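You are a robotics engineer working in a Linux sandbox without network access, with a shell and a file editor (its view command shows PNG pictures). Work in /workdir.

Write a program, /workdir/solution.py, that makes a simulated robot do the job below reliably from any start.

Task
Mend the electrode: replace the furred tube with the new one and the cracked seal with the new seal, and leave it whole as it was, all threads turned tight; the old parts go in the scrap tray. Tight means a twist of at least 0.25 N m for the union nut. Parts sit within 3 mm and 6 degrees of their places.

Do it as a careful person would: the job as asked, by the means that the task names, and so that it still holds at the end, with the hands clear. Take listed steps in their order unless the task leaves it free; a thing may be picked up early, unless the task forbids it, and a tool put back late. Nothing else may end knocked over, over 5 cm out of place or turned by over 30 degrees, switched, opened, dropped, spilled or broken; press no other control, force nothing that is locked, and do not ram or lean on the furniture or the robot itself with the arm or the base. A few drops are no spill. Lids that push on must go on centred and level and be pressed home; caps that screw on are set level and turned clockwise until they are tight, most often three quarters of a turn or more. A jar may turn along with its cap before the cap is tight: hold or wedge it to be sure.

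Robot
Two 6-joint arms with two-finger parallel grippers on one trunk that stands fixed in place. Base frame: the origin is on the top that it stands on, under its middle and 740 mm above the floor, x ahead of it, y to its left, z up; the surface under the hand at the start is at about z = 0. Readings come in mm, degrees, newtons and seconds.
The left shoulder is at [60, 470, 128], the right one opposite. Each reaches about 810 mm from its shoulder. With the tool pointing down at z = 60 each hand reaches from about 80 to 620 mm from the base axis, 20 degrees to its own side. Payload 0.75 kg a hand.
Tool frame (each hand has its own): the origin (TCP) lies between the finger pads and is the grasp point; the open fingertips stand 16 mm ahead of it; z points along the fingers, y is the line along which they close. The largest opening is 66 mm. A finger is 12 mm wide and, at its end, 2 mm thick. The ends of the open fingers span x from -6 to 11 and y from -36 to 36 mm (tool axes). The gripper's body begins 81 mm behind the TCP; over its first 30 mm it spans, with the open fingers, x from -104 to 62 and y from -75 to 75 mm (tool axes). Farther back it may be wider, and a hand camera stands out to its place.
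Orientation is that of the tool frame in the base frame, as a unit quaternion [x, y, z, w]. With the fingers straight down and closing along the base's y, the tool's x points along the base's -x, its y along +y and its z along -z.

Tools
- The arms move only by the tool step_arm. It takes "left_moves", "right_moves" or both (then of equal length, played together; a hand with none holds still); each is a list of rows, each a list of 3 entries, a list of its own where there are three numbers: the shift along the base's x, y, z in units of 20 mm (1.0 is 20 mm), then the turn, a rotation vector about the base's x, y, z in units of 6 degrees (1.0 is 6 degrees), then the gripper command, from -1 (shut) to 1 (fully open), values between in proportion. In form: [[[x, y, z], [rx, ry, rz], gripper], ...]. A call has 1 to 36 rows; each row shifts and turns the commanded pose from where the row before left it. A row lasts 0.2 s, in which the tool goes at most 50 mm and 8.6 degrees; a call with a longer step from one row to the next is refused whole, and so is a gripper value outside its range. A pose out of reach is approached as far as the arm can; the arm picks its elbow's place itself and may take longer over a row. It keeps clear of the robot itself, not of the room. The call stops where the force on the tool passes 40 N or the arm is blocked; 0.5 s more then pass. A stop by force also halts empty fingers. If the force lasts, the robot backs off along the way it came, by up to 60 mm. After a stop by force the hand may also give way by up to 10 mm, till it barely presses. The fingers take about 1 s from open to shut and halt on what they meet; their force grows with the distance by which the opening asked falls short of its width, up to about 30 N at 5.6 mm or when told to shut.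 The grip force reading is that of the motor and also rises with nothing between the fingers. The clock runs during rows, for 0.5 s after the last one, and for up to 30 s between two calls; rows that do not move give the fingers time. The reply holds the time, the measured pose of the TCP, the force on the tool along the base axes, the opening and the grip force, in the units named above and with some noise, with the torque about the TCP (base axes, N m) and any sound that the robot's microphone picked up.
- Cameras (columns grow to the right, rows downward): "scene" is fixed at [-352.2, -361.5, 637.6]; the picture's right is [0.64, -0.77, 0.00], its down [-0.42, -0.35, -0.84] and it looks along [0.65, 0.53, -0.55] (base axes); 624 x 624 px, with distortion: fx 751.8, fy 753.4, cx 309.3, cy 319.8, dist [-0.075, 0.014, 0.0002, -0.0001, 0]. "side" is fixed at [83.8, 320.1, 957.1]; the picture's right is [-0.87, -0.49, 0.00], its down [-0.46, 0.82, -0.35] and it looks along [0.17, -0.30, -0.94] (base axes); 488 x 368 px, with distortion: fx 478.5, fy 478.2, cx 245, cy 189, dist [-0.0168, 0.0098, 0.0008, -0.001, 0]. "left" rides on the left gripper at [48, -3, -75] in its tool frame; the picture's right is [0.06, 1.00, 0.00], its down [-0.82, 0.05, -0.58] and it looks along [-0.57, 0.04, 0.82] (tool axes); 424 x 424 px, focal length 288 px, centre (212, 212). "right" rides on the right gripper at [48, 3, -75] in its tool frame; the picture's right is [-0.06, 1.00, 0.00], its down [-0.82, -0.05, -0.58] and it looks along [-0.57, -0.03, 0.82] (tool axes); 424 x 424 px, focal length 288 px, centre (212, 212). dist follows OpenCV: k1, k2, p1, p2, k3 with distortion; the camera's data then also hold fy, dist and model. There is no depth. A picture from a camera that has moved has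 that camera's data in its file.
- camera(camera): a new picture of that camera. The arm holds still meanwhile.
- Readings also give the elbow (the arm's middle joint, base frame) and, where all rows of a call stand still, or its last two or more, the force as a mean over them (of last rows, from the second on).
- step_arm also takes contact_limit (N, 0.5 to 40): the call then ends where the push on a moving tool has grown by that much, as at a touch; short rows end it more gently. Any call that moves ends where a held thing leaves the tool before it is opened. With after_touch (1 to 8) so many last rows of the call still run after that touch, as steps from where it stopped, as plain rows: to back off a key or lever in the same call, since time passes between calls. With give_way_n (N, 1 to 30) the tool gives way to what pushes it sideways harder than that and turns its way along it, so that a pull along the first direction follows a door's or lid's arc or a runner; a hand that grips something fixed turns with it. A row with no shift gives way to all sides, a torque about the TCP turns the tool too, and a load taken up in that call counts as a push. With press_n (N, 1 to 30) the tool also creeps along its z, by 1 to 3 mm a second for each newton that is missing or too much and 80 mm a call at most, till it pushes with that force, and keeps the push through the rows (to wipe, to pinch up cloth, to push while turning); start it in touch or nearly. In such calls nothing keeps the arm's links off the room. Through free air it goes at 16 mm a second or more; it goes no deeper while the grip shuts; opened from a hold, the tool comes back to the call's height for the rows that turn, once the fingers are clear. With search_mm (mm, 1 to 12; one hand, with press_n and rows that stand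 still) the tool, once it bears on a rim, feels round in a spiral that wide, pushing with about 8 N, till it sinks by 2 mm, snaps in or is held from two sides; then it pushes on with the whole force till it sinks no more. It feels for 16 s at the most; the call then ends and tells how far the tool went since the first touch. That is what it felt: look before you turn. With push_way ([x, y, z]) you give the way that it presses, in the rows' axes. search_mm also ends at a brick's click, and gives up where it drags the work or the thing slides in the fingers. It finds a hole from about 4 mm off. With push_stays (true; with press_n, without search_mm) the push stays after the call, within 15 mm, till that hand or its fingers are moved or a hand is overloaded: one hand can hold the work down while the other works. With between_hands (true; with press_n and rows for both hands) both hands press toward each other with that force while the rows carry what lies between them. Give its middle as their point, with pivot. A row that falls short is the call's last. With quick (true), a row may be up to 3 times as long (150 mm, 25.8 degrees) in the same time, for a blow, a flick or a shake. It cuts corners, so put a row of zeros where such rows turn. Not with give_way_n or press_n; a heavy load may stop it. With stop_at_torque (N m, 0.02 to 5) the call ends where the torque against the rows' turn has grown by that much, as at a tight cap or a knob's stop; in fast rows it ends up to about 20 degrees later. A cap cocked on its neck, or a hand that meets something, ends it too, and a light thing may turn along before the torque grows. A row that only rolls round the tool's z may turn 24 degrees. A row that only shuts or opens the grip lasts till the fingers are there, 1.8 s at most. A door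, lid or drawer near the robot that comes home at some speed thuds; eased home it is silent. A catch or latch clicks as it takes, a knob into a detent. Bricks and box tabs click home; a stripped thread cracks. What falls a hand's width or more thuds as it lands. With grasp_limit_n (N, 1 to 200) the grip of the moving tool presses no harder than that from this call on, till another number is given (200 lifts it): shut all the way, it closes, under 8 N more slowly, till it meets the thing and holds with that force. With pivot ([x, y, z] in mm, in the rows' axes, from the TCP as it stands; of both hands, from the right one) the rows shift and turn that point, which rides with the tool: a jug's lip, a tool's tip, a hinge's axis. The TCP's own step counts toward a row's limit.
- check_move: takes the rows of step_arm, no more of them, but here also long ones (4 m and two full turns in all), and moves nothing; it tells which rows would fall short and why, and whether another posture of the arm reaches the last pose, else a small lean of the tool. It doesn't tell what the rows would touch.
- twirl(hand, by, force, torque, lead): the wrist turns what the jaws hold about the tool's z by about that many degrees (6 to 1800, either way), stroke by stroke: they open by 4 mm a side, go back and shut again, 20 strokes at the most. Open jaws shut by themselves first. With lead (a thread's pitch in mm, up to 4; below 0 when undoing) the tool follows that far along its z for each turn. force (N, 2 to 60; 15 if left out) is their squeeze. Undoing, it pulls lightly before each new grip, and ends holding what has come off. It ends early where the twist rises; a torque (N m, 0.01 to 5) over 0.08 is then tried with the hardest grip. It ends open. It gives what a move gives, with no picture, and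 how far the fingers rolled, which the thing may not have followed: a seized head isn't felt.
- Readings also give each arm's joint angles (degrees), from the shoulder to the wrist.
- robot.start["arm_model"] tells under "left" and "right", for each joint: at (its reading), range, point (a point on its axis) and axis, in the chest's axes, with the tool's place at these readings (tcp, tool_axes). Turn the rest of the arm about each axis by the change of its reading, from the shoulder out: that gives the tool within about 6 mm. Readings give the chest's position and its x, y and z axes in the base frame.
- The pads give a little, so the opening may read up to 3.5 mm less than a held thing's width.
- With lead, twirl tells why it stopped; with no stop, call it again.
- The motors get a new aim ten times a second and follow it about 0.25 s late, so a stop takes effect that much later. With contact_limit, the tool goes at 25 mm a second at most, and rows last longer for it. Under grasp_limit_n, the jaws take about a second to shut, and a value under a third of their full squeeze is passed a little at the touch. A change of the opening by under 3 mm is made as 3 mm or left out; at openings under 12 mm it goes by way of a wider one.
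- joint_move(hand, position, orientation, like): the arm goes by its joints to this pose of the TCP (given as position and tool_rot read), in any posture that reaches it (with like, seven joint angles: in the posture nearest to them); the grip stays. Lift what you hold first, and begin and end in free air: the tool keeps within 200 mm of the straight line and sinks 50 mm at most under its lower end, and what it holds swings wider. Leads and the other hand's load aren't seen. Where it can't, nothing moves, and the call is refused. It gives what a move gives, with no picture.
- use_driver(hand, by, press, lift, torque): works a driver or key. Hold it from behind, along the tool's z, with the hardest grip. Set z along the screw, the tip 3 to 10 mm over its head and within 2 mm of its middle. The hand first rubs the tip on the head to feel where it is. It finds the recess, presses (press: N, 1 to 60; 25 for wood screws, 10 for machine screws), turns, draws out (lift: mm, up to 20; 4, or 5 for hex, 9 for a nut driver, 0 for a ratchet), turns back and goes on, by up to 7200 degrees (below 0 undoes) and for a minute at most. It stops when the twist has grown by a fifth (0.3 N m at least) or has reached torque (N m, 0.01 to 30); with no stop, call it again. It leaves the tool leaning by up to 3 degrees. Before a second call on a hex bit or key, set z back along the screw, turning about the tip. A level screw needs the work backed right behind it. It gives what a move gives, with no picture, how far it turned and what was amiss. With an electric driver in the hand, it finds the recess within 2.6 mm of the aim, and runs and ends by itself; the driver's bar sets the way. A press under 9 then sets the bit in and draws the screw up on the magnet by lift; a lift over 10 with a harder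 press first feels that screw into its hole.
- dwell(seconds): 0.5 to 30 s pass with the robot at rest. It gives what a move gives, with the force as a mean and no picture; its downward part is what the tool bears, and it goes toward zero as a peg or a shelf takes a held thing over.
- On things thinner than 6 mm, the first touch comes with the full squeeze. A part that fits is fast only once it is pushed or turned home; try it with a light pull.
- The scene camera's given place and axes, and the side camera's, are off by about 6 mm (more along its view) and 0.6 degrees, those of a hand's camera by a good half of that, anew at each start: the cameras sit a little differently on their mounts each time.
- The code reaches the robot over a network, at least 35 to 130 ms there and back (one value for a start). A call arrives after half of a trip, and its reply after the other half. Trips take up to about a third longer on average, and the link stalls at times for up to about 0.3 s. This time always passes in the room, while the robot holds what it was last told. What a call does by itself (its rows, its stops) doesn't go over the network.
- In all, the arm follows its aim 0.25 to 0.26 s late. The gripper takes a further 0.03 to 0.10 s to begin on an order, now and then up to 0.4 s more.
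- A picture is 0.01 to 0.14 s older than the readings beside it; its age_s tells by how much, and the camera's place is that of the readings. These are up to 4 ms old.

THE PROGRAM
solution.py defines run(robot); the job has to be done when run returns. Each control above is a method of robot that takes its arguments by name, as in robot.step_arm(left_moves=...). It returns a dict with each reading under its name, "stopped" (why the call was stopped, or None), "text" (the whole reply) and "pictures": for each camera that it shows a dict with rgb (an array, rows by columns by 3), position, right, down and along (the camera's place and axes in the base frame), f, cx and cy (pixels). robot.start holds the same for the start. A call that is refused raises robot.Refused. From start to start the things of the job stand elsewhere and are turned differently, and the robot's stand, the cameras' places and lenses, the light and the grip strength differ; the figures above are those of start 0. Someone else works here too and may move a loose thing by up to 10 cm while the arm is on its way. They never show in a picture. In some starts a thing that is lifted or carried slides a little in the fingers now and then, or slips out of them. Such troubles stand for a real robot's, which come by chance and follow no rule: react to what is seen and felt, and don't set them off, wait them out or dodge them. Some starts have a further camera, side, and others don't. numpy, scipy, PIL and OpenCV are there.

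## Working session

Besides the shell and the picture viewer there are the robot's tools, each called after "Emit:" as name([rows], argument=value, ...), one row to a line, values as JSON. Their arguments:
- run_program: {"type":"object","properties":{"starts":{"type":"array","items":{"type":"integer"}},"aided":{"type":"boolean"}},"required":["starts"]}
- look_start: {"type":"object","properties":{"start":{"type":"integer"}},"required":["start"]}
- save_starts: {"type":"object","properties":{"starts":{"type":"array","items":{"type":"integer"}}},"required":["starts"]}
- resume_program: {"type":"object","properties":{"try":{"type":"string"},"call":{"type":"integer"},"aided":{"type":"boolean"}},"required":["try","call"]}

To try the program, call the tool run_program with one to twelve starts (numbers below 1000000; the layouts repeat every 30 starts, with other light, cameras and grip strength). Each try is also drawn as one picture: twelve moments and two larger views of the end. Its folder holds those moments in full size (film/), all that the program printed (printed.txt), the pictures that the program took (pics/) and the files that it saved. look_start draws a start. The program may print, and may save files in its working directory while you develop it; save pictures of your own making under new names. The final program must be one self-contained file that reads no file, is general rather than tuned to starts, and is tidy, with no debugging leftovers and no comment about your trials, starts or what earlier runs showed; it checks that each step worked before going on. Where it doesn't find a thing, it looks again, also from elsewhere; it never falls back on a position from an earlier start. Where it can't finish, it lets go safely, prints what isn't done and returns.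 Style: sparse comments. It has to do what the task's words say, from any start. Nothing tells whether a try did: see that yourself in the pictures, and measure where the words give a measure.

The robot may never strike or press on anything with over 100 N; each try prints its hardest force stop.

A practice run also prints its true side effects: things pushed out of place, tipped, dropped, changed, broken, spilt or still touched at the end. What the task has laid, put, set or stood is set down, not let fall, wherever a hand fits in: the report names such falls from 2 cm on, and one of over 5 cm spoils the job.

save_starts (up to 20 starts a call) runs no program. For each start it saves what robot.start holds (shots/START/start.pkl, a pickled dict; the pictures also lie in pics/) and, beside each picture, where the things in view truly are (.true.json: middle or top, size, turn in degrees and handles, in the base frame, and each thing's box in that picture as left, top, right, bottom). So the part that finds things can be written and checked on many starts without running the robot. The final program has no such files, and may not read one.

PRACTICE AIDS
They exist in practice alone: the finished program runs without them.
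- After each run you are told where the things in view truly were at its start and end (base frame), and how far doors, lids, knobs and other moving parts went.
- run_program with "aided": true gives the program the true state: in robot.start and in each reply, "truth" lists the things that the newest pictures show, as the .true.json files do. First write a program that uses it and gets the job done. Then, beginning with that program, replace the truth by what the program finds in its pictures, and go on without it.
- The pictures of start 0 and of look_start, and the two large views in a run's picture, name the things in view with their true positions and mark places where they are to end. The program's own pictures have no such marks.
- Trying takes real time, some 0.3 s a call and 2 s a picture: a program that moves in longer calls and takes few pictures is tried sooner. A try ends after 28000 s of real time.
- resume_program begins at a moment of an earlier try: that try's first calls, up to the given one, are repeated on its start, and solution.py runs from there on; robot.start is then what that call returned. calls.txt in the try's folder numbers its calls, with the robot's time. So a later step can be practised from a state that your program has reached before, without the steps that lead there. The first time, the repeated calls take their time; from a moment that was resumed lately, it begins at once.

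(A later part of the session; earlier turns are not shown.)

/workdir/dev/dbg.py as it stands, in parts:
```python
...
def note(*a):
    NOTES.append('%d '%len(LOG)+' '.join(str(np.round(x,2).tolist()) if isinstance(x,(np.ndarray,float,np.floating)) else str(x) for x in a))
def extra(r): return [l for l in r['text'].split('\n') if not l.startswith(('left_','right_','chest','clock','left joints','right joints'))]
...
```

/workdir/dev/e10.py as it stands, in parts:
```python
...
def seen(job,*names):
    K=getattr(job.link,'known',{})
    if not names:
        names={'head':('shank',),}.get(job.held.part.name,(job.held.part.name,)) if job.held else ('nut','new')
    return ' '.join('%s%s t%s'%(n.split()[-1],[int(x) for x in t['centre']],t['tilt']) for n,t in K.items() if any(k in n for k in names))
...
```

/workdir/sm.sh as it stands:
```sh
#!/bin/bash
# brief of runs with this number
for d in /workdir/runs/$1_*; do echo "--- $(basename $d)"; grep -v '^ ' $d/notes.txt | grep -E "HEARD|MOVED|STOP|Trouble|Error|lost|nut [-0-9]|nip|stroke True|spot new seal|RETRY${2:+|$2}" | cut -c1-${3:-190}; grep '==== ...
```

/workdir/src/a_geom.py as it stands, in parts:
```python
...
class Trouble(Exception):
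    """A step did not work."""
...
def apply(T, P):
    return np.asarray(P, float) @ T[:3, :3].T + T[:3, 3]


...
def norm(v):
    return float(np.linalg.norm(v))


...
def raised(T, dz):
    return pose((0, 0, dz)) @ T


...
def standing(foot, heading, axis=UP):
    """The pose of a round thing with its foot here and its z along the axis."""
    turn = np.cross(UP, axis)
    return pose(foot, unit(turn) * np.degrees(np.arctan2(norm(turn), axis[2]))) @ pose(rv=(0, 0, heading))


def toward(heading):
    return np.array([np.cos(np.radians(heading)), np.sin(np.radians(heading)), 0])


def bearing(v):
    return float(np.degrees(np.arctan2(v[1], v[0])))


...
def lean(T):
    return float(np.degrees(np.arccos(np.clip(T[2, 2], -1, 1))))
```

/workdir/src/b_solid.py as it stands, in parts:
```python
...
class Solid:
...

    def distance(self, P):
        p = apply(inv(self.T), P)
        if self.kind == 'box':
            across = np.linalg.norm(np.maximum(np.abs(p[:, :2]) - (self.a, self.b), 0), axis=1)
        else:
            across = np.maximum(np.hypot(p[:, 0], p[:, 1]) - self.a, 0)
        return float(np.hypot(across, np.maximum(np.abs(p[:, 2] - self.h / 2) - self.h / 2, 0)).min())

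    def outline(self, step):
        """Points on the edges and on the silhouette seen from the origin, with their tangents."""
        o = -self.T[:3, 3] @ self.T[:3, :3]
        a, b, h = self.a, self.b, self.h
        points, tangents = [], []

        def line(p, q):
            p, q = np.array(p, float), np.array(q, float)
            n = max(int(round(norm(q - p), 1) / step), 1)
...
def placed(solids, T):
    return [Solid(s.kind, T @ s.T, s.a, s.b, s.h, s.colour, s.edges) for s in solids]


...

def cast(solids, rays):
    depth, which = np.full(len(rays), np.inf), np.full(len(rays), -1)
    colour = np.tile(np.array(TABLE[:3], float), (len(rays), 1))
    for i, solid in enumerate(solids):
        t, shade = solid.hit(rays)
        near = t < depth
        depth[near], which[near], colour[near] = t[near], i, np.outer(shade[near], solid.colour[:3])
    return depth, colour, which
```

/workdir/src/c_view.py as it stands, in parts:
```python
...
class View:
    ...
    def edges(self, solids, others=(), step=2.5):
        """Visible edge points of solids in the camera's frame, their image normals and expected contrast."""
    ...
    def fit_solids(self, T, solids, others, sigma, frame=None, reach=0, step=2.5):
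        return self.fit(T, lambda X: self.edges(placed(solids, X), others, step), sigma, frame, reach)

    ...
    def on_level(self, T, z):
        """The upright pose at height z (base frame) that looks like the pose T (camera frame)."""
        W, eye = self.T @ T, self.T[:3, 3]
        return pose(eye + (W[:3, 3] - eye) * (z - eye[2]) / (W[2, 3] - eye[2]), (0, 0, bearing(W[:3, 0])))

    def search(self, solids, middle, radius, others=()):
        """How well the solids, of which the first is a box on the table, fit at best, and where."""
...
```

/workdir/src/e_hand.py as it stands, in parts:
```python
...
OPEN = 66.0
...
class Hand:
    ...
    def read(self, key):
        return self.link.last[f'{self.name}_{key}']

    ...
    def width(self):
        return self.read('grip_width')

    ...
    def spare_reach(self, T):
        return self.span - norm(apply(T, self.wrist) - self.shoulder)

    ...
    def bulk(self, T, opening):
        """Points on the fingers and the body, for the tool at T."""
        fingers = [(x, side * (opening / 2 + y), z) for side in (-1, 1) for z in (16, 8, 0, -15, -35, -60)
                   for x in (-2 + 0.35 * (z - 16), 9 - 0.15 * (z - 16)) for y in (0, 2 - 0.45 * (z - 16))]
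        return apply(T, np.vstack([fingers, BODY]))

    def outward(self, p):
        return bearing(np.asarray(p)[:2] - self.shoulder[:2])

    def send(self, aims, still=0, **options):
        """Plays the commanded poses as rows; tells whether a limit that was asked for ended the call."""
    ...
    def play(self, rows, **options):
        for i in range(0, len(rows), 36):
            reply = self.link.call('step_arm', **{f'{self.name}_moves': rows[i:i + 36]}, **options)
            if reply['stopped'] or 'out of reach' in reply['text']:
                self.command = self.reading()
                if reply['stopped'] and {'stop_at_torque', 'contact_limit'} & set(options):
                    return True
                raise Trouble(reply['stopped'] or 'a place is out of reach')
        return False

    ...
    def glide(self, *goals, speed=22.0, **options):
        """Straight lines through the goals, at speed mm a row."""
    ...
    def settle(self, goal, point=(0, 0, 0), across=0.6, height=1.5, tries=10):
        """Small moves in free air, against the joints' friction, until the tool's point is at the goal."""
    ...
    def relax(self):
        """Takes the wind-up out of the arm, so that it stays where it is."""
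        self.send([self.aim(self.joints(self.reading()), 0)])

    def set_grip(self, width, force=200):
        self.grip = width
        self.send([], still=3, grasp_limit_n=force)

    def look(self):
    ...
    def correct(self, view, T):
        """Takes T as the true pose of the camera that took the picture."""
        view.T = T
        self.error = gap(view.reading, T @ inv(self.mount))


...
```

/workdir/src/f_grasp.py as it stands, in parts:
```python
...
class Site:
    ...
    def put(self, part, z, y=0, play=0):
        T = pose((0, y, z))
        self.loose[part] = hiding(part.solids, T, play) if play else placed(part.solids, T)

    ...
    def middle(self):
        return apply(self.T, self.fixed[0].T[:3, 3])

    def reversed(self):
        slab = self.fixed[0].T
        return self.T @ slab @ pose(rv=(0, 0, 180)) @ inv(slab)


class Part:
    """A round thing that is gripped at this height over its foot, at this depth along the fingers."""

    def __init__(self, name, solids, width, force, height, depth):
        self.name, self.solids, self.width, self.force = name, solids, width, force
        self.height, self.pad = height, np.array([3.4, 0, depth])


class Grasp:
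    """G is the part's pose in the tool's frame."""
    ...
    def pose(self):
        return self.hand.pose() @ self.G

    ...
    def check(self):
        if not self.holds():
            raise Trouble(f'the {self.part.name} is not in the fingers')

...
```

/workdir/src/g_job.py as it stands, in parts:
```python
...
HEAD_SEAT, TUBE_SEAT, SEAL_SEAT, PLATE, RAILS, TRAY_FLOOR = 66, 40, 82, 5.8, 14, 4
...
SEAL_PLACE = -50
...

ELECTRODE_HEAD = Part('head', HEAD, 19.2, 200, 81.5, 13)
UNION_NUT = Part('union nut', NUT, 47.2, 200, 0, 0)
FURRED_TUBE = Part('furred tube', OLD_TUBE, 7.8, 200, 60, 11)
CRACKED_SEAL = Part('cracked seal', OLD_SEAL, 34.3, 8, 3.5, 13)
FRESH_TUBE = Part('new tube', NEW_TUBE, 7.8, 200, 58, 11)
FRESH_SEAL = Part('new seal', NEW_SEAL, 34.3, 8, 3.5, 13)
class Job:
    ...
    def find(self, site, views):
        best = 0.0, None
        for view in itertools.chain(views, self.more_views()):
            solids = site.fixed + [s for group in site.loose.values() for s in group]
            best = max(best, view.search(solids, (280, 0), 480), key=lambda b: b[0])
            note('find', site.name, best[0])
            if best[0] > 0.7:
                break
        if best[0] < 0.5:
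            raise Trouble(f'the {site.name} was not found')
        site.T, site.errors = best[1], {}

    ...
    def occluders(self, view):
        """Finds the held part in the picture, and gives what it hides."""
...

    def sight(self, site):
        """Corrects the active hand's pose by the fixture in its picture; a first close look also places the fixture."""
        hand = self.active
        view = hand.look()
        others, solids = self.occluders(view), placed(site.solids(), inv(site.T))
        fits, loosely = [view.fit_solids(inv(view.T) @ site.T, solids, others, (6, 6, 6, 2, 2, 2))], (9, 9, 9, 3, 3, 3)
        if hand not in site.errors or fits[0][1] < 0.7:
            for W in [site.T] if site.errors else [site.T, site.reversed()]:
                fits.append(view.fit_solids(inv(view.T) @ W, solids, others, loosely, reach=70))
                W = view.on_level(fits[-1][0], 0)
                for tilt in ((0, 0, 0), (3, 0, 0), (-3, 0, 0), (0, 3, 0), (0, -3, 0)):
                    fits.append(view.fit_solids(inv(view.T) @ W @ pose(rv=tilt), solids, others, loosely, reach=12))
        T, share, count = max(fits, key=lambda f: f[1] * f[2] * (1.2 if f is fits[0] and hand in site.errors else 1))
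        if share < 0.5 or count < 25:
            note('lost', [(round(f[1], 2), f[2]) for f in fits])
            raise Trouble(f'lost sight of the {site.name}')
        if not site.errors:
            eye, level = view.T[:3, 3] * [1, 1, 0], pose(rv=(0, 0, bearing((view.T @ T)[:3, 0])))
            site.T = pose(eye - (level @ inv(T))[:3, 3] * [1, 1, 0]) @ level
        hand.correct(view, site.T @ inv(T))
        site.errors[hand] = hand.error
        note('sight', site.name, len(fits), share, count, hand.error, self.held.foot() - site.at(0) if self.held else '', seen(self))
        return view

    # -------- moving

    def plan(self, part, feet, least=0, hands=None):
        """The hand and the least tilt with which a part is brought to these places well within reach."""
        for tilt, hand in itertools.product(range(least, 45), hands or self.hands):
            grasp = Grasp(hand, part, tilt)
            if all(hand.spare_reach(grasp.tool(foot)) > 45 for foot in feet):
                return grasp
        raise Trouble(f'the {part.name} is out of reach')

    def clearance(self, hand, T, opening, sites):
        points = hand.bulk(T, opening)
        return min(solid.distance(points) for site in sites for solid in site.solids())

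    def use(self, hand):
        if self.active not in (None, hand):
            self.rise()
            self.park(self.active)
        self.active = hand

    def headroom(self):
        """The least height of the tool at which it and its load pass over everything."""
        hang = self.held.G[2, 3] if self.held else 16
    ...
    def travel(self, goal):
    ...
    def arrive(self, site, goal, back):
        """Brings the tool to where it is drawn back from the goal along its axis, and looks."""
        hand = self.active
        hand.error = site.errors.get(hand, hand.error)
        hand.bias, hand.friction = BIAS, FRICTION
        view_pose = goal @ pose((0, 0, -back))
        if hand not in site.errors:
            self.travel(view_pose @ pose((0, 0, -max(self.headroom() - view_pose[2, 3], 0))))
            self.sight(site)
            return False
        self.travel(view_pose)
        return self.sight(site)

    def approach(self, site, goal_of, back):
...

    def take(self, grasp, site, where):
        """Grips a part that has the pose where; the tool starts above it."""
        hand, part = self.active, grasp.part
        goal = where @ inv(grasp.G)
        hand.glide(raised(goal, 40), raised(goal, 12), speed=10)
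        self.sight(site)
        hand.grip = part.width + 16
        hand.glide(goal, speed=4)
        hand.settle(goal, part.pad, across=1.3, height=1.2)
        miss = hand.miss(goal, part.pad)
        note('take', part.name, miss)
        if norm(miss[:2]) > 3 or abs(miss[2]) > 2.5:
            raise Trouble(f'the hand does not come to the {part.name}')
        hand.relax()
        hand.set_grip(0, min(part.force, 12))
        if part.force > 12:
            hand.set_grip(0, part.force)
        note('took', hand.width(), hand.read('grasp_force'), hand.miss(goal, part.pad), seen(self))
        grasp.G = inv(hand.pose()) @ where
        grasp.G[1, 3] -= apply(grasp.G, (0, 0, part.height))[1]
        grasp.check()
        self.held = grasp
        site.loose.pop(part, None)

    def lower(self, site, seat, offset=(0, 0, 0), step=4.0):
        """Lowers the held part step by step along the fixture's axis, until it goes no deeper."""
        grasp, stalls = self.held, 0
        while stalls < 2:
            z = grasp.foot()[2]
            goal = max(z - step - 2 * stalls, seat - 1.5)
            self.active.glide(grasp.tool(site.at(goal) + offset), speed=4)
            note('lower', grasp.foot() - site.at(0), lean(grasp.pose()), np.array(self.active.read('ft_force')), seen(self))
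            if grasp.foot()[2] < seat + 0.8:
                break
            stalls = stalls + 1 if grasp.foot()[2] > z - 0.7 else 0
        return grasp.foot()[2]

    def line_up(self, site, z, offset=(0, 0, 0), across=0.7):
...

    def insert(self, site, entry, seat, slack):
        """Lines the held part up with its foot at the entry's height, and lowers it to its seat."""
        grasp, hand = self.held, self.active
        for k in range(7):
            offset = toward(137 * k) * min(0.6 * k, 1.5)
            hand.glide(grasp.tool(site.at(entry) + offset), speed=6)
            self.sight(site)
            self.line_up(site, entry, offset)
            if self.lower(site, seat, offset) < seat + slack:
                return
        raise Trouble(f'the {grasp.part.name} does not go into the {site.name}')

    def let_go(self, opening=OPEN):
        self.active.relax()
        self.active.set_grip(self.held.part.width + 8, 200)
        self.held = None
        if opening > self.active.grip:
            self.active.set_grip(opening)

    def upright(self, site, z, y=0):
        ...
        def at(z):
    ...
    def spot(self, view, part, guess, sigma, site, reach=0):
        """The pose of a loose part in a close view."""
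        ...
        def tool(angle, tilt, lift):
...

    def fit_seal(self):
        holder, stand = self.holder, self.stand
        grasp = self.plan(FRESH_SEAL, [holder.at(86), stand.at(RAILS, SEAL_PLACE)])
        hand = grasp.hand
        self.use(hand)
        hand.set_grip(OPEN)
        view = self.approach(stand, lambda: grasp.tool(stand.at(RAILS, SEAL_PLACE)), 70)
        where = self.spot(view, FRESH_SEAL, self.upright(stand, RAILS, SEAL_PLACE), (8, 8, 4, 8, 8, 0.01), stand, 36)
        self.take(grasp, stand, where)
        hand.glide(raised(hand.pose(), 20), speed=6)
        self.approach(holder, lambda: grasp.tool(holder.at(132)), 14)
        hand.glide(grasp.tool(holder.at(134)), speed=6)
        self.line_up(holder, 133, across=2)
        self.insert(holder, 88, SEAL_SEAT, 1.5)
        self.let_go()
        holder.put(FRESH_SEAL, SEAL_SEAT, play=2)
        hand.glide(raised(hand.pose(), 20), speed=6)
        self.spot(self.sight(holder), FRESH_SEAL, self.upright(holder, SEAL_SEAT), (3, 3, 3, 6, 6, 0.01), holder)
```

```bash
cd /workdir; python - <<'E'
p='src/b_solid.py'; s=open(p).read()
a=s.index("    def distance(self, P):"); b=s.index("    def outline(self, step):")
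s=s[:a]+'''    def beside(self, P):
        """How far the points lie outside the solid's ground plan, and their heights over its foot."""
        p = apply(inv(self.T), P)
        if self.kind == 'box':
            return np.linalg.norm(np.maximum(np.abs(p[:, :2]) - (self.a, self.b), 0), axis=1), p[:, 2]
        return np.maximum(np.hypot(p[:, 0], p[:, 1]) - self.a, 0), p[:, 2]

    def distance(self, P):
        across, z = self.beside(P)
        return float(np.hypot(across, np.maximum(np.abs(z - self.h / 2) - self.h / 2, 0)).min())

'''+s[b:]
s=s.replace('''def cast(solids, rays):''','''def headway(solids, P):
    """How far the points can sink before one meets the table or a low solid."""
    ways = [P[:, 2]]
    for solid in solids:
        across, z = solid.beside(P)
        ways.append((z - solid.h)[(across == 0) & (solid.T[2, 3] + solid.h < 20)])
    return float(np.concatenate(ways).min())


def cast(solids, rays):''')
open(p,'w').write(s)

p='src/e_hand.py'; s=open(p).read()
s=s.replace("{'stop_at_torque', 'contact_limit'} & set(options)","{'stop_at_torque', 'search_mm'} & set(options) and 'limit at' not in reply['stopped']")
open(p,'w').write(s)

p='src/g_job.py'; s=open(p).read()
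a=s.index("    def sight(self, site):"); b=s.index("    # -------- moving")
s=s[:a]+'''    def sight(self, site):
        """Corrects the active hand's pose by the fixture in its picture; a first close look also places the fixture."""
        hand, known = self.active, self.active in site.errors
        if known:
            hand.error = np.r_[hand.error[:3], site.errors[hand][3:]]
        view = hand.look()
        others, solids = self.occluders(view), placed(site.solids(), inv(site.T))

        def fit(W, shift, turn, reach=0):
            return view.fit_solids(inv(view.T) @ W, solids, others, [shift] * 3 + [turn] * 3, reach=reach)

        # A glimpse of the fixture tells where the hand is, but not how it leans.
        glimpse = known and len(view.edges(placed(site.solids(), inv(view.T)), others)[0]) < 140
        fits = [fit(site.T, 6, 0.12 if glimpse else 2)]
        if glimpse and fits[0][1] < 0.7:
            fits.append(fit(site.T, 6, 0.12, 24))
        elif not known or fits[0][1] < 0.7:
            places = [view.on_level(fit(site.T, 9, 3, 60)[0], 0)]
            if not known:
                places.append(view.search(solids, site.middle(), 90, others)[1])
            for W, tilt in itertools.product(places, ((0, 0, 0), (3, 0, 0), (-3, 0, 0), (0, 3, 0), (0, -3, 0))):
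                fits.append(fit(W @ pose(rv=tilt), 9, 3, 12))
        T, share, count = max(fits, key=lambda f: f[1] * f[2] * (1.2 if known and f is fits[0] else 1))
        if share < 0.5 or count < 25:
            note('lost', [(round(f[1], 2), f[2]) for f in fits])
            raise Trouble(f'lost sight of the {site.name}')
        if not site.errors:
            eye, level = view.T[:3, 3] * [1, 1, 0], pose(rv=(0, 0, bearing((view.T @ T)[:3, 0])))
            site.T = pose(eye - (level @ inv(T))[:3, 3] * [1, 1, 0]) @ level
        hand.correct(view, site.T @ inv(T))
        if not glimpse:
            site.errors[hand] = hand.error
        note('sight', site.name, 'g' if glimpse else len(fits), share, count, hand.error, self.held.foot() - site.at(0) if self.held else '', seen(self))
        return view

'''+s[b:]
s=s.replace('''            self.travel(view_pose @ pose((0, 0, -max(self.headroom() - view_pose[2, 3], 0))))
''','''            far = max(self.headroom() - view_pose[2, 3], 0)
            self.travel(view_pose @ pose((0.25 * (back + far), 0, -far)))
''')
a=s.index("    def plan(self, part"); b=s.index("    def clearance(")
s=s[:a]+'''    def plan(self, part, feet, least=0, hands=None):
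        """The hand and the tilt with which a part is best brought to these places, well within reach."""
        def merit(grasp):
            spare = min(grasp.hand.spare_reach(grasp.tool(foot)) for foot in feet)
            return min(spare, 45) + 0.5 * min(spare, 75) - grasp.tilt * (0.5 + grasp.tilt / 40)

        return max((Grasp(hand, part, tilt) for tilt in range(least, 40) for hand in hands or self.hands), key=merit)

'''+s[b:]
a=s.index("    def take(self, grasp"); b=s.index("    def lower(self")
s=s[:a]+'''    def take(self, grasp, site, where):
        """Grips a part that has the pose where; the tool starts above it."""
        hand, part = self.active, grasp.part
        goal = where @ inv(grasp.G)
        hand.glide(raised(goal, 40), raised(goal, 12), speed=10)
        self.sight(site)
        hand.grip = part.width + 16
        hand.glide(goal, speed=4)
        for _ in range(4):
            hand.settle(goal, part.pad, across=1.3, height=1.0)
            if norm(hand.miss(goal, part.pad)[:3]) > 4:
                continue
            hand.relax()
            hand.set_grip(0, min(part.force, 12))
            miss = hand.miss(goal, part.pad)
            note('took', part.name, hand.width(), hand.read('grasp_force'), miss, seen(self))
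            if abs(miss[2]) < part.margin:
                break
            hand.set_grip(part.width + 16)
        else:
            raise Trouble(f'the hand does not come to the {part.name}')
        if part.force > 12:
            hand.set_grip(0, part.force)
        grasp.G = inv(hand.pose()) @ where
        grasp.G[1, 3] -= apply(grasp.G, (0, 0, part.height))[1]
        grasp.check()
        self.held = grasp
        site.loose.pop(part, None)

'''+s[b:]
a=s.index("    def insert(self, site"); b=s.index("    def let_go(")
s=s[:a]+'''    def insert(self, site, entry, seat, slack):
        """Lines the held part up with its foot at the entry's height, and lowers it to its seat."""
        grasp, hand = self.held, self.active
        for k in range(4):
            offset = toward(120 * k) * min(k, 1)
            hand.glide(grasp.tool(site.at(entry) + offset), speed=6)
            self.sight(site)
            self.line_up(site, entry, offset)
            if self.lower(site, seat, offset) < seat + slack:
                return
            hand.send([], still=3, press_n=5, search_mm=4, push_way=[0, 0, -1])
            note('SEARCH', grasp.foot() - site.at(0), extra(self.link.last), seen(self))
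            if grasp.foot()[2] < seat + slack:
                return
        raise Trouble(f'the {grasp.part.name} does not go into the {site.name}')

'''+s[b:]
s=s.replace("Part('head', HEAD, 19.2, 200, 81.5, 13)","Part('head', HEAD, 19.2, 200, 81.5, 13, 2)")
s=s.replace("Part('union nut', NUT, 47.2, 200, 0, 0)","Part('union nut', NUT, 47.2, 200, 0, 0, 5)")
s=s.replace("200, 60, 11)","200, 60, 11, 5)").replace("200, 58, 11)","200, 58, 11, 5)").replace("8, 3.5, 13)","8, 3.3, 13, 1.6)")
a=s.index("    def fit_seal(self):")
s=s[:a]+'''    def resting(self, view, W):
        """A ring's pose W, slid along the line of sight until the ring lies on what is under it."""
        rim = np.array([15 * toward(a) for a in range(0, 360, 10)])
        ray = W[:3, 3] - view.T[:3, 3]
        for z in np.arange(22, -1, -0.25):
            T = pose(ray * (z - W[2, 3]) / ray[2]) @ W
            if headway(placed(self.stand.fixed, self.stand.T), apply(T, rim)) <= 0:
                break
        return T

    def spot_seal(self, view, guess):
        for sigma, reach in (((8, 8, 4, 8, 8, 0.01), 60), ((2, 2, 0.1, 8, 8, 0.01), 0)):
            guess = self.resting(view, self.spot(view, FRESH_SEAL, guess, sigma, self.stand, reach))
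        note('rests', guess[:3, 3] - self.stand.at(0), lean(guess))
        return guess

    def best_heading(self, grasp, where):
        """The ring's pose, turned about its axis so that the fingers have room."""
        hand, foot = grasp.hand, where[:3, 3]

        def merit(turn):
            T = grasp.tool(foot, hand.outward(foot) + turn, where[:3, 2])
            points = hand.bulk(T, grasp.part.width + 16)
            room = min(self.clearance(hand, T, grasp.part.width + 16, (self.holder, self.tray)), points[:, 2].min() + 3,
                       headway(placed(self.stand.fixed, self.stand.T), points) + 3,
                       placed(STAND, self.stand.T)[1].distance(points))
            return 10 * min(room, 3) + min(hand.spare_reach(T), 50) - abs(turn) / 6

        return standing(foot, hand.outward(foot) + max(range(-90, 91, 15), key=merit), where[:3, 2])

    def fit_seal(self):
        holder, stand = self.holder, self.stand
        grasp = self.plan(FRESH_SEAL, [holder.at(86), stand.at(RAILS, SEAL_PLACE)])
        hand = grasp.hand
        self.use(hand)
        hand.set_grip(OPEN)
        view = self.approach(stand, lambda: grasp.tool(stand.at(RAILS, SEAL_PLACE)), 70)
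        where = self.best_heading(grasp, self.spot_seal(view, self.upright(stand, RAILS, SEAL_PLACE)))
        note('heading', bearing(where[:3, 0]), hand.outward(where[:3, 3]), grasp.tilt)
        self.take(grasp, stand, where)
        hand.glide(raised(hand.pose(), 20), speed=6)
        self.approach(holder, lambda: grasp.tool(holder.at(132)), 14)
        hand.glide(grasp.tool(holder.at(134)), speed=6)
        self.line_up(holder, 133, across=2)
        self.insert(holder, 88, SEAL_SEAT, 1.8)
        self.let_go()
        holder.put(FRESH_SEAL, SEAL_SEAT, play=2)
        hand.glide(raised(hand.pose(), 20), speed=6)
        self.spot(self.sight(holder), FRESH_SEAL, self.upright(holder, SEAL_SEAT), (3, 3, 3, 6, 6, 0.01), holder)
'''
open(p,'w').write(s)
p='src/f_grasp.py'; s=open(p).read()
s=s.replace('''at this depth along the fingers."""''','''give or take the margin, at this depth along the fingers."""''')
s=s.replace("force, height, depth):","force, height, depth, margin):").replace("self.height, self.pad = height, np.array([3.4, 0, depth])","self.height, self.pad, self.margin = height, np.array([3.4, 0, depth]), margin")
a=s.index("    def reversed(self):"); b=s.index("class Part:")
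s=s[:a].rstrip()+"\n\n\n"+s[b:]
open(p,'w').write(s)
p='src/c_view.py'; s=open(p).read()
s=s.replace("        best = 0.0, None\n        for place, flip","        best = -1.0, None\n        for place, flip")
open(p,'w').write(s)
E
sed -i 's/|RETRY/|SEARCH|rests|RETRY/; s/|spot new seal//; s/|nip|stroke True//; s/| tail -1; done/| grep -v note | tail -1; done/; s/|STOP|/|STOP.*(force|left the|block)|/' sm.sh; ./mk.sh dev/e10.py
```

```text
(no output)
```

Emit:
run_program(starts=[1,32,33,34,36,37,39,40,44,49,51,54], aided=true)

```text
start 1: the program ran to its end; ended at 239 s after 180 calls; force stops 0; side effects: none; picture: runs/024_start1/film.png
truly, at the start (base frame, mm): new tube middle [140.0, -12.0, 49.0], turned -90.0 degrees; new seal middle [147.0, -51.0, 14.0], turned -93.0 degrees; electrode shank middle [160.0, 150.0, 113.0], turned -90.0 degrees; spatter guard middle [160.0, 150.0, 122.0], turned -90.0 degrees; union nut middle [160.0, 150.0, 91.0], turned -90.0 degrees; electrode tip middle [160.0, 150.0, 162.0], turned -90.0 degrees; scrap tray top [270.0, -50.0, 4.0], turned -90.0 degrees; leaflet middle [483.0, 190.0, 133.0], turned -89.0 degrees; electrode holder middle [160.0, 150.0, 43.0], turned -90.0 degrees
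truly, at the end (base frame, mm): new tube middle [160.0, 150.0, 83.0], turned -85.0 degrees; new seal middle [147.0, -51.0, 14.0], turned -93.0 degrees; electrode shank middle [249.0, 382.0, 53.0], turned -43.0 degrees; spatter guard middle [249.0, 382.0, 62.0], turned 109.0 degrees; union nut middle [249.0, 382.0, 31.0], turned 109.0 degrees; electrode tip middle [249.0, 382.0, 102.0], turned -43.0 degrees; furred tube middle [273.0, -54.0, 8.0], turned -150.0 degrees; cracked seal middle [272.0, -25.0, 12.0], turned -73.0 degrees; scrap tray top [269.0, -57.0, 4.0], turned -90.0 degrees; scrap tray middle [269.0, -57.0, 13.0], turned -90.0 degrees; electrode holder middle [160.0, 150.0, 43.0], turned -90.0 degrees; leaflet middle [483.0, 190.0, 133.0], turned -89.0 degrees
ast):
  File "solution.py", line 1319, in run
    try: f(robot)
         ~^^^^^^^
  File "solution.py", line 1347, in run
    note('=====',step.__name__,job.link.last['clock']); step()
                                                        ~~~~^^
  File "solution.py", line 1272, in fit_seal
    self.take(grasp, stand, where)
    ~~~~~~~~~^^^^^^^^^^^^^^^^^^^^^
  File "solution.py", line 960, in take
    grasp.check()
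    ~~~~~~~~~~~^^
  File "solution.py", line 746, in check
    raise Trouble(f'the {self.part.name} is not in the fingers')
<run_path>.Trouble: the new seal is not in the fingers

start 32: the program ran to its end; ended at 298 s after 206 calls; force stops 0; side effects: el holder is still touched; picture: runs/024_start32/film.png
truly, at the start (base frame, mm): new tube middle [290.0, -12.0, 49.0], turned -90.0 degrees; new seal middle [290.0, -60.0, 17.0], turned -90.0 degrees; electrode shank middle [310.0, 150.0, 113.0], turned -90.0 degrees; spatter guard middle [310.0, 150.0, 122.0], turned -90.0 degrees; union nut middle [310.0, 150.0, 91.0], turned -90.0 degrees; electrode tip middle [310.0, 150.0, 162.0], turned -90.0 degrees; scrap tray top [420.0, -50.0, 4.0], turned -90.0 degrees; electrode holder middle [310.0, 150.0, 43.0], turned -90.0 degrees; leaflet middle [562.0, 279.0, 133.0], turned -96.0 degrees; scrap tray middle [420.0, -50.0, 13.0], turned -90.0 degrees
truly, at the end (base frame, mm): new tube middle [310.0, 147.0, 83.0], turned -72.0 degrees; new seal middle [310.0, 147.0, 86.0], turned -66.0 degrees; spatter guard middle [399.0, 382.0, 62.0], turned 102.0 degrees; union nut middle [399.0, 383.0, 31.0], turned 103.0 degrees; electrode tip middle [399.0, 383.0, 102.0], turned -51.0 degrees; furred tube middle [445.0, -52.0, 8.0], turned -161.0 degrees; cracked seal middle [420.0, -35.0, 11.0], turned -91.0 degrees; scrap tray top [425.0, -57.0, 4.0], turned -90.0 degrees; electrode holder middle [310.0, 149.0, 43.0], turned -90.0 degrees; scrap tray middle [425.0, -57.0, 13.0], turned -90.0 degrees; leaflet middle [562.0, 279.0, 133.0], turned -96.0 degrees
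~~~~~~~~~~~~~~^^
  File "solution.py", line 623, in relax
    self.send([self.aim(self.joints(self.reading()), 0)])
    ~~~~~~~~~^^^^^^^^^^^^^^^^^^^^^^^^^^^^^^^^^^^^^^^^^^^^
  File "solution.py", line 538, in send
    return self.play(rows + [[[0, 0, 0], [0, 0, 0], grip]] * still, **options)
           ~~~~~~~~~^^^^^^^^^^^^^^^^^^^^^^^^^^^^^^^^^^^^^^^^^^^^^^^^^^^^^^^^^^
  File "solution.py", line 564, in play
    raise Trouble(reply['stopped'] or 'a place is out of reach')
<run_path>.Trouble: stopped in row 1 (left hand): the held thing left the tool; the commanded pose is now the measured one

start 33: the program ran to its end; ended at 378 s after 274 calls; force stops 0; side effects: el tube is still touched; el seal is still touched; picture: runs/024_start33/film.png
truly, at the start (base frame, mm): new tube middle [140.0, -112.0, 49.0], turned -90.0 degrees; new seal middle [140.0, -162.0, 17.0], turned -90.0 degrees; electrode shank middle [160.0, 50.0, 113.0], turned -90.0 degrees; spatter guard middle [160.0, 50.0, 122.0], turned -90.0 degrees; union nut middle [160.0, 50.0, 91.0], turned -90.0 degrees; electrode tip middle [160.0, 50.0, 162.0], turned -90.0 degrees; scrap tray top [270.0, -150.0, 4.0], turned -90.0 degrees; electrode holder middle [160.0, 50.0, 43.0], turned -90.0 degrees; scrap tray middle [270.0, -150.0, 13.0], turned -90.0 degrees; leaflet middle [491.0, 120.0, 133.0], turned -101.0 degrees
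truly, at the end (base frame, mm): new tube middle [157.0, 53.0, 83.0], turned -100.0 degrees; new seal middle [158.0, 61.0, 86.0], turned 148.0 degrees; electrode shank middle [250.0, 283.0, 53.0], turned -58.0 degrees; spatter guard middle [249.0, 282.0, 62.0], turned 85.0 degrees; union nut middle [250.0, 283.0, 31.0], turned 87.0 degrees; electrode tip middle [250.0, 283.0, 102.0], turned -58.0 degrees; furred tube middle [291.0, -151.0, 8.0], turned 160.0 degrees; cracked seal middle [268.0, -164.0, 11.0], turned -112.0 degrees; scrap tray top [273.0, -144.0, 4.0], turned -90.0 degrees; electrode holder middle [159.0, 51.0, 43.0], turned -90.0 degrees; scrap tray middle [273.0, -144.0, 13.0], turned -90.0 degrees; leaflet middle [491.0, 120.0, 133.0], turned -101.0 degrees
~~~~~~~~~^^^^^^^^^^^^^^^^^^^^^^^^^^^^^^^^^^^^^^^^^^^^^^
  File "solution.py", line 583, in glide
    return self.send(aims, **options)
           ~~~~~~~~~^^^^^^^^^^^^^^^^^
  File "solution.py", line 538, in send
    return self.play(rows + [[[0, 0, 0], [0, 0, 0], grip]] * still, **options)
           ~~~~~~~~~^^^^^^^^^^^^^^^^^^^^^^^^^^^^^^^^^^^^^^^^^^^^^^^^^^^^^^^^^^
  File "solution.py", line 564, in play
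    raise Trouble(reply['stopped'] or 'a place is out of reach')
<run_path>.Trouble: stopped in row 3 (right hand): the held thing left the tool; the commanded pose is now the measured one

start 34: the program ran to its end; ended at 374 s after 282 calls; force stops 0; side effects: none; picture: runs/024_start34/film.png
truly, at the start (base frame, mm): new tube middle [190.0, -112.0, 49.0], turned -90.0 degrees; new seal middle [190.0, -162.0, 17.0], turned -90.0 degrees; electrode shank middle [210.0, 50.0, 113.0], turned -90.0 degrees; spatter guard middle [210.0, 50.0, 122.0], turned -90.0 degrees; union nut middle [210.0, 50.0, 91.0], turned -90.0 degrees; electrode tip middle [210.0, 50.0, 162.0], turned -90.0 degrees; scrap tray top [320.0, -150.0, 4.0], turned -90.0 degrees; electrode holder middle [210.0, 50.0, 43.0], turned -90.0 degrees; scrap tray middle [320.0, -150.0, 13.0], turned -90.0 degrees; leaflet middle [524.0, 75.0, 133.0], turned -98.0 degrees
truly, at the end (base frame, mm): new tube middle [210.0, 50.0, 83.0], turned -89.0 degrees; new seal middle [210.0, 50.0, 85.0], turned -83.0 degrees; electrode shank middle [210.0, 50.0, 113.0], turned -89.0 degrees; spatter guard middle [210.0, 50.0, 121.0], turned -133.0 degrees; union nut middle [210.0, 50.0, 90.0], turned -133.0 degrees; electrode tip middle [210.0, 50.0, 162.0], turned -89.0 degrees; furred tube middle [335.0, -147.0, 8.0], turned -19.0 degrees; cracked seal middle [314.0, -164.0, 12.0], turned -116.0 degrees; scrap tray top [323.0, -146.0, 4.0], turned -90.0 degrees; scrap tray middle [323.0, -146.0, 13.0], turned -90.0 degrees; electrode holder middle [210.0, 50.0, 43.0], turned -90.0 degrees; leaflet middle [524.0, 75.0, 133.0], turned -98.0 degrees
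done

start 36: the program ran to its end; ended at 385 s after 297 calls; force stops 0; side effects: none; picture: runs/024_start36/film.png
truly, at the start (base frame, mm): new tube middle [90.0, -62.0, 49.0], turned -90.0 degrees; new seal middle [90.0, -112.0, 17.0], turned -90.0 degrees; electrode shank middle [110.0, 100.0, 113.0], turned -90.0 degrees; spatter guard middle [110.0, 100.0, 122.0], turned -90.0 degrees; union nut middle [110.0, 100.0, 91.0], turned -90.0 degrees; electrode tip middle [110.0, 100.0, 162.0], turned -90.0 degrees; scrap tray top [220.0, -100.0, 4.0], turned -90.0 degrees; electrode holder middle [110.0, 100.0, 43.0], turned -90.0 degrees; leaflet middle [462.0, 26.0, 133.0], turned -87.0 degrees; scrap tray middle [220.0, -100.0, 13.0], turned -90.0 degrees
truly, at the end (base frame, mm): new tube middle [110.0, 100.0, 83.0], turned -89.0 degrees; new seal middle [105.0, 107.0, 86.0], turned -103.0 degrees; electrode shank middle [201.0, 332.0, 53.0], turned -53.0 degrees; spatter guard middle [200.0, 331.0, 62.0], turned 98.0 degrees; union nut middle [200.0, 332.0, 31.0], turned 99.0 degrees; electrode tip middle [201.0, 332.0, 102.0], turned -53.0 degrees; furred tube middle [239.0, -102.0, 8.0], turned 15.0 degrees; cracked seal middle [210.0, -89.0, 7.0], turned -85.0 degrees; scrap tray top [222.0, -107.0, 4.0], turned -90.0 degrees; electrode holder middle [110.0, 100.0, 43.0], turned -90.0 degrees; scrap tray middle [222.0, -107.0, 13.0], turned -90.0 degrees; leaflet middle [462.0, 26.0, 133.0], turned -87.0 degrees
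Traceback (most recent call last):
  File "solution.py", line 1319, in run
    try: f(robot)
         ~^^^^^^^
  File "solution.py", line 1347, in run
    note('=====',step.__name__,job.link.last['clock']); step()
                                                        ~~~~^^
  File "solution.py", line 1113, in return_head
    self.take(grasp, rest, where)
    ~~~~~~~~~^^^^^^^^^^^^^^^^^^^^
  File "solution.py", line 955, in take
    raise Trouble(f'the hand does not come to the {part.name}')
<run_path>.Trouble: the hand does not come to the head

start 37: the program ran to its end; ended at 312 s after 210 calls; force stops 0; side effects: none; picture: runs/024_start37/film.png
truly, at the start (base frame, mm): new tube middle [240.0, -112.0, 49.0], turned -90.0 degrees; new seal middle [240.0, -162.0, 17.0], turned -90.0 degrees; electrode shank middle [260.0, 50.0, 113.0], turned -90.0 degrees; spatter guard middle [260.0, 50.0, 122.0], turned -90.0 degrees; union nut middle [260.0, 50.0, 91.0], turned -90.0 degrees; electrode tip middle [260.0, 50.0, 162.0], turned -90.0 degrees; scrap tray top [370.0, -150.0, 4.0], turned -90.0 degrees; electrode holder middle [260.0, 50.0, 43.0], turned -90.0 degrees; scrap tray middle [370.0, -150.0, 13.0], turned -90.0 degrees; leaflet middle [600.0, 12.0, 133.0], turned -82.0 degrees
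truly, at the end (base frame, mm): new tube middle [261.0, 52.0, 83.0], turned -87.0 degrees; new seal middle [262.0, 59.0, 86.0], turned -77.0 degrees; electrode shank middle [350.0, 283.0, 53.0], turned -58.0 degrees; spatter guard middle [350.0, 282.0, 62.0], turned 95.0 degrees; union nut middle [350.0, 282.0, 31.0], turned 96.0 degrees; electrode tip middle [350.0, 283.0, 102.0], turned -58.0 degrees; furred tube middle [390.0, -149.0, 8.0], turned 158.0 degrees; cracked seal middle [361.0, -160.0, 7.0], turned -102.0 degrees; scrap tray top [373.0, -148.0, 4.0], turned -90.0 degrees; electrode holder middle [260.0, 51.0, 43.0], turned -90.0 degrees; scrap tray middle [373.0, -148.0, 13.0], turned -90.0 degrees; leaflet middle [600.0, 12.0, 133.0], turned -82.0 degrees
        ~^^^^^^^
  File "solution.py", line 1347, in run
    note('=====',step.__name__,job.link.last['clock']); step()
                                                        ~~~~^^
  File "solution.py", line 1281, in fit_seal
    self.spot(self.sight(holder), FRESH_SEAL, self.upright(holder, SEAL_SEAT), (3, 3, 3, 6, 6, 0.01), holder)
    ~~~~~~~~~^^^^^^^^^^^^^^^^^^^^^^^^^^^^^^^^^^^^^^^^^^^^^^^^^^^^^^^^^^^^^^^^^^^^^^^^^^^^^^^^^^^^^^^^^^^^^^^^
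  File "solution.py", line 1132, in spot
    raise Trouble(f'the {part.name} is not where it was')
<run_path>.Trouble: the new seal is not where it was

start 39: the program ran to its end; ended at 106 s after 60 calls; force stops 0; side effects: none; picture: runs/024_start39/film.png
truly, at the start (base frame, mm): new tube middle [240.0, -62.0, 49.0], turned -90.0 degrees; new seal middle [240.0, -112.0, 17.0], turned -90.0 degrees; electrode shank middle [260.0, 100.0, 113.0], turned -90.0 degrees; spatter guard middle [260.0, 100.0, 122.0], turned -90.0 degrees; union nut middle [260.0, 100.0, 91.0], turned -90.0 degrees; electrode tip middle [260.0, 100.0, 162.0], turned -90.0 degrees; scrap tray top [340.0, -75.0, 4.0], turned -103.0 degrees; electrode holder middle [260.0, 100.0, 43.0], turned -90.0 degrees; scrap tray middle [340.0, -75.0, 13.0], turned -103.0 degrees; leaflet middle [597.0, 163.0, 133.0], turned -98.0 degrees
truly, at the end (base frame, mm): new tube middle [240.0, -62.0, 49.0], turned -90.0 degrees; new seal middle [240.0, -112.0, 17.0], turned -90.0 degrees; electrode shank middle [260.0, 100.0, 113.0], turned -98.0 degrees; spatter guard middle [260.0, 100.0, 129.0], turned 51.0 degrees; union nut middle [260.0, 100.0, 98.0], turned 51.0 degrees; electrode tip middle [260.0, 100.0, 162.0], turned -98.0 degrees; scrap tray top [340.0, -75.0, 4.0], turned -103.0 degrees; electrode holder middle [260.0, 100.0, 43.0], turned -90.0 degrees; scrap tray middle [340.0, -75.0, 13.0], turned -103.0 degrees; leaflet middle [597.0, 163.0, 133.0], turned -98.0 degrees
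)
    ~~~~~~~~~~^^^^^^^^^^^^^^^^^^^^^^^^^^^^^^^^^^^^^^^^
  File "solution.py", line 583, in glide
    return self.send(aims, **options)
           ~~~~~~~~~^^^^^^^^^^^^^^^^^
  File "solution.py", line 538, in send
    return self.play(rows + [[[0, 0, 0], [0, 0, 0], grip]] * still, **options)
           ~~~~~~~~~^^^^^^^^^^^^^^^^^^^^^^^^^^^^^^^^^^^^^^^^^^^^^^^^^^^^^^^^^^
  File "solution.py", line 564, in play
    raise Trouble(reply['stopped'] or 'a place is out of reach')
<run_path>.Trouble: stopped in row 6 (left hand): the held thing left the tool; the commanded pose is now the measured one

start 40: the program ran to its end; ended at 227 s after 163 calls; force stops 0; side effects: none; picture: runs/024_start40/film.png
truly, at the start (base frame, mm): new tube middle [140.0, -12.0, 49.0], turned -90.0 degrees; new seal middle [140.0, -62.0, 17.0], turned -90.0 degrees; electrode shank middle [160.0, 150.0, 113.0], turned -90.0 degrees; spatter guard middle [160.0, 150.0, 122.0], turned -90.0 degrees; union nut middle [160.0, 150.0, 91.0], turned -90.0 degrees; electrode tip middle [160.0, 150.0, 162.0], turned -90.0 degrees; scrap tray top [270.0, -50.0, 4.0], turned -90.0 degrees; leaflet middle [375.0, 268.0, 133.0], turned -94.0 degrees; electrode holder middle [160.0, 150.0, 43.0], turned -90.0 degrees
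truly, at the end (base frame, mm): new tube middle [160.0, 150.0, 83.0], turned -89.0 degrees; new seal middle [140.0, -62.0, 17.0], turned -90.0 degrees; electrode shank middle [250.0, 382.0, 53.0], turned -40.0 degrees; spatter guard middle [250.0, 382.0, 62.0], turned 108.0 degrees; union nut middle [250.0, 382.0, 31.0], turned 109.0 degrees; electrode tip middle [250.0, 382.0, 102.0], turned -40.0 degrees; furred tube middle [299.0, -49.0, 9.0], turned -162.0 degrees; cracked seal middle [265.0, -37.0, 7.0], turned -85.0 degrees; scrap tray top [277.0, -54.0, 4.0], turned -91.0 degrees; scrap tray middle [277.0, -54.0, 13.0], turned -91.0 degrees; electrode holder middle [160.0, 150.0, 43.0], turned -90.0 degrees; leaflet middle [375.0, 268.0, 133.0], turned -94.0 degrees
e 1270, in fit_seal
    where = self.best_heading(grasp, self.spot_seal(view, self.upright(stand, RAILS, SEAL_PLACE)))
                                     ~~~~~~~~~~~~~~^^^^^^^^^^^^^^^^^^^^^^^^^^^^^^^^^^^^^^^^^^^^^^
  File "solution.py", line 1245, in spot_seal
    guess = self.resting(view, self.spot(view, FRESH_SEAL, guess, sigma, self.stand, reach))
                               ~~~~~~~~~^^^^^^^^^^^^^^^^^^^^^^^^^^^^^^^^^^^^^^^^^^^^^^^^^^^
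  File "solution.py", line 1132, in spot
    raise Trouble(f'the {part.name} is not where it was')
<run_path>.Trouble: the new seal is not where it was

start 44: the program ran to its end; ended at 316 s after 234 calls; force stops 0; side effects: el shank is still touched; el tip is still touched; picture: runs/024_start44/film.png
truly, at the start (base frame, mm): new tube middle [240.0, -162.0, 49.0], turned -90.0 degrees; new seal middle [242.0, -209.0, 17.0], turned -93.0 degrees; electrode shank middle [260.0, 0.0, 113.0], turned -90.0 degrees; spatter guard middle [260.0, 0.0, 122.0], turned -90.0 degrees; union nut middle [260.0, 0.0, 91.0], turned -90.0 degrees; electrode tip middle [260.0, 0.0, 162.0], turned -90.0 degrees; scrap tray top [370.0, -200.0, 4.0], turned -90.0 degrees; scrap tray middle [370.0, -200.0, 13.0], turned -90.0 degrees; electrode holder middle [260.0, 0.0, 43.0], turned -90.0 degrees; leaflet middle [593.0, -52.0, 133.0], turned -105.0 degrees
truly, at the end (base frame, mm): new tube middle [260.0, 0.0, 83.0], turned -82.0 degrees; new seal middle [261.0, 2.0, 87.0], turned -79.0 degrees; electrode shank middle [255.0, 4.0, 182.0], turned -90.0 degrees; spatter guard middle [255.0, 3.0, 190.0], turned 62.0 degrees; union nut middle [255.0, 3.0, 159.0], turned 63.0 degrees; electrode tip middle [255.0, 4.0, 230.0], turned -90.0 degrees; furred tube middle [388.0, -198.0, 8.0], turned -20.0 degrees; cracked seal middle [364.0, -214.0, 11.0], turned -117.0 degrees; scrap tray top [373.0, -197.0, 4.0], turned -90.0 degrees; electrode holder middle [260.0, 0.0, 43.0], turned -90.0 degrees; scrap tray middle [373.0, -197.0, 13.0], turned -90.0 degrees; leaflet middle [593.0, -52.0, 133.0], turned -105.0 degrees
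               ~~~~^^
  File "solution.py", line 1115, in return_head
    self.approach(holder, lambda: grasp.tool(holder.at(131)), 14)
    ~~~~~~~~~~~~~^^^^^^^^^^^^^^^^^^^^^^^^^^^^^^^^^^^^^^^^^^^^^^^^
  File "solution.py", line 931, in approach
    while not (view := self.arrive(site, goal_of(), back)):
                       ~~~~~~~~~~~^^^^^^^^^^^^^^^^^^^^^^^
  File "solution.py", line 928, in arrive
    return self.sight(site)
           ~~~~~~~~~~^^^^^^
  File "solution.py", line 870, in sight
    raise Trouble(f'lost sight of the {site.name}')
<run_path>.Trouble: lost sight of the holder

start 49: the program ran to its end; ended at 410 s after 290 calls; force stops 0; side effects: none; picture: runs/024_start49/film.png
truly, at the start (base frame, mm): new tube middle [190.0, -62.0, 49.0], turned -90.0 degrees; new seal middle [198.0, -111.0, 17.0], turned -91.0 degrees; electrode shank middle [210.0, 100.0, 113.0], turned -90.0 degrees; spatter guard middle [210.0, 100.0, 122.0], turned -90.0 degrees; union nut middle [210.0, 100.0, 91.0], turned -90.0 degrees; electrode tip middle [210.0, 100.0, 162.0], turned -90.0 degrees; scrap tray top [320.0, -100.0, 4.0], turned -90.0 degrees; leaflet middle [447.0, 255.0, 133.0], turned -86.0 degrees; scrap tray middle [320.0, -100.0, 13.0], turned -90.0 degrees; electrode holder middle [210.0, 100.0, 43.0], turned -90.0 degrees
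truly, at the end (base frame, mm): new tube middle [210.0, 100.0, 83.0], turned -81.0 degrees; new seal middle [210.0, 99.0, 85.0], turned -81.0 degrees; electrode shank middle [210.0, 100.0, 113.0], turned -90.0 degrees; spatter guard middle [210.0, 99.0, 121.0], turned -134.0 degrees; union nut middle [210.0, 100.0, 90.0], turned -134.0 degrees; electrode tip middle [210.0, 100.0, 162.0], turned -90.0 degrees; furred tube middle [339.0, -92.0, 8.0], turned -22.0 degrees; cracked seal middle [319.0, -113.0, 13.0], turned -116.0 degrees; scrap tray top [323.0, -96.0, 4.0], turned -90.0 degrees; leaflet middle [447.0, 255.0, 133.0], turned -86.0 degrees; electrode holder middle [210.0, 100.0, 43.0], turned -90.0 degrees; scrap tray middle [323.0, -96.0, 13.0], turned -90.0 degrees
done

start 51: the program ran to its end; ended at 391 s after 286 calls; force stops 0; side effects: none; picture: runs/024_start51/film.png
truly, at the start (base frame, mm): new tube middle [190.0, -112.0, 49.0], turned -90.0 degrees; new seal middle [196.0, -161.0, 17.0], turned -93.0 degrees; electrode shank middle [210.0, 50.0, 113.0], turned -90.0 degrees; spatter guard middle [210.0, 50.0, 122.0], turned -90.0 degrees; union nut middle [210.0, 50.0, 91.0], turned -90.0 degrees; electrode tip middle [210.0, 50.0, 162.0], turned -90.0 degrees; scrap tray top [320.0, -150.0, 4.0], turned -90.0 degrees; electrode holder middle [210.0, 50.0, 43.0], turned -90.0 degrees; scrap tray middle [320.0, -150.0, 13.0], turned -90.0 degrees; leaflet middle [544.0, 85.0, 133.0], turned -79.0 degrees
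truly, at the end (base frame, mm): new tube middle [210.0, 50.0, 83.0], turned -87.0 degrees; new seal middle [210.0, 50.0, 85.0], turned -86.0 degrees; electrode shank middle [210.0, 50.0, 113.0], turned -90.0 degrees; spatter guard middle [210.0, 50.0, 121.0], turned -133.0 degrees; union nut middle [210.0, 50.0, 90.0], turned -133.0 degrees; electrode tip middle [210.0, 50.0, 162.0], turned -90.0 degrees; furred tube middle [348.0, -166.0, 8.0], turned -22.0 degrees; cracked seal middle [321.0, -174.0, 7.0], turned -118.0 degrees; scrap tray top [329.0, -147.0, 4.0], turned -89.0 degrees; scrap tray middle [329.0, -147.0, 13.0], turned -89.0 degrees; electrode holder middle [210.0, 50.0, 43.0], turned -90.0 degrees; leaflet middle [544.0, 85.0, 133.0], turned -79.0 degrees
done

start 54: the program ran to its end; ended at 156 s after 103 calls; force stops 0; side effects: el tube old is still touched; picture: runs/024_start54/film.png
truly, at the start (base frame, mm): new tube middle [140.0, -162.0, 49.0], turned -90.0 degrees; new seal middle [140.0, -212.0, 17.0], turned -90.0 degrees; electrode shank middle [160.0, 0.0, 113.0], turned -90.0 degrees; spatter guard middle [160.0, 0.0, 122.0], turned -90.0 degrees; union nut middle [160.0, 0.0, 91.0], turned -90.0 degrees; electrode tip middle [160.0, 0.0, 162.0], turned -90.0 degrees; scrap tray top [152.0, -301.0, 4.0], turned 180.0 degrees; scrap tray middle [152.0, -301.0, 13.0], turned 180.0 degrees
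truly, at the end (base frame, mm): new tube middle [140.0, -162.0, 49.0], turned -90.0 degrees; new seal middle [140.0, -212.0, 17.0], turned -90.0 degrees; electrode shank middle [251.0, 233.0, 53.0], turned -63.0 degrees; spatter guard middle [251.0, 233.0, 62.0], turned 81.0 degrees; union nut middle [251.0, 233.0, 31.0], turned 81.0 degrees; electrode tip middle [251.0, 233.0, 102.0], turned -63.0 degrees; furred tube middle [148.0, -314.0, 21.0], turned -121.0 degrees; cracked seal middle [160.0, 0.0, 85.0], turned -90.0 degrees; scrap tray top [153.0, -301.0, 4.0], turned -180.0 degrees; scrap tray middle [153.0, -301.0, 13.0], turned -180.0 degrees; electrode holder middle [160.0, 0.0, 43.0], turned -90.0 degrees; leaflet middle [494.0, 56.0, 133.0], turned -88.0 degrees
 angle in np.linspace(first, 78, 6)], speed=5)
    ~~~~~~~~~~^^^^^^^^^^^^^^^^^^^^^^^^^^^^^^^^^^^^^^^^^^^^^^^^^^^^^^^^^^^^^^^^^^^^^^^^^^
  File "solution.py", line 583, in glide
    return self.send(aims, **options)
           ~~~~~~~~~^^^^^^^^^^^^^^^^^
  File "solution.py", line 538, in send
    return self.play(rows + [[[0, 0, 0], [0, 0, 0], grip]] * still, **options)
           ~~~~~~~~~^^^^^^^^^^^^^^^^^^^^^^^^^^^^^^^^^^^^^^^^^^^^^^^^^^^^^^^^^^
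  File "solution.py", line 564, in play
    raise Trouble(reply['stopped'] or 'a place is out of reach')
<run_path>.Trouble: a place is out of reach
```

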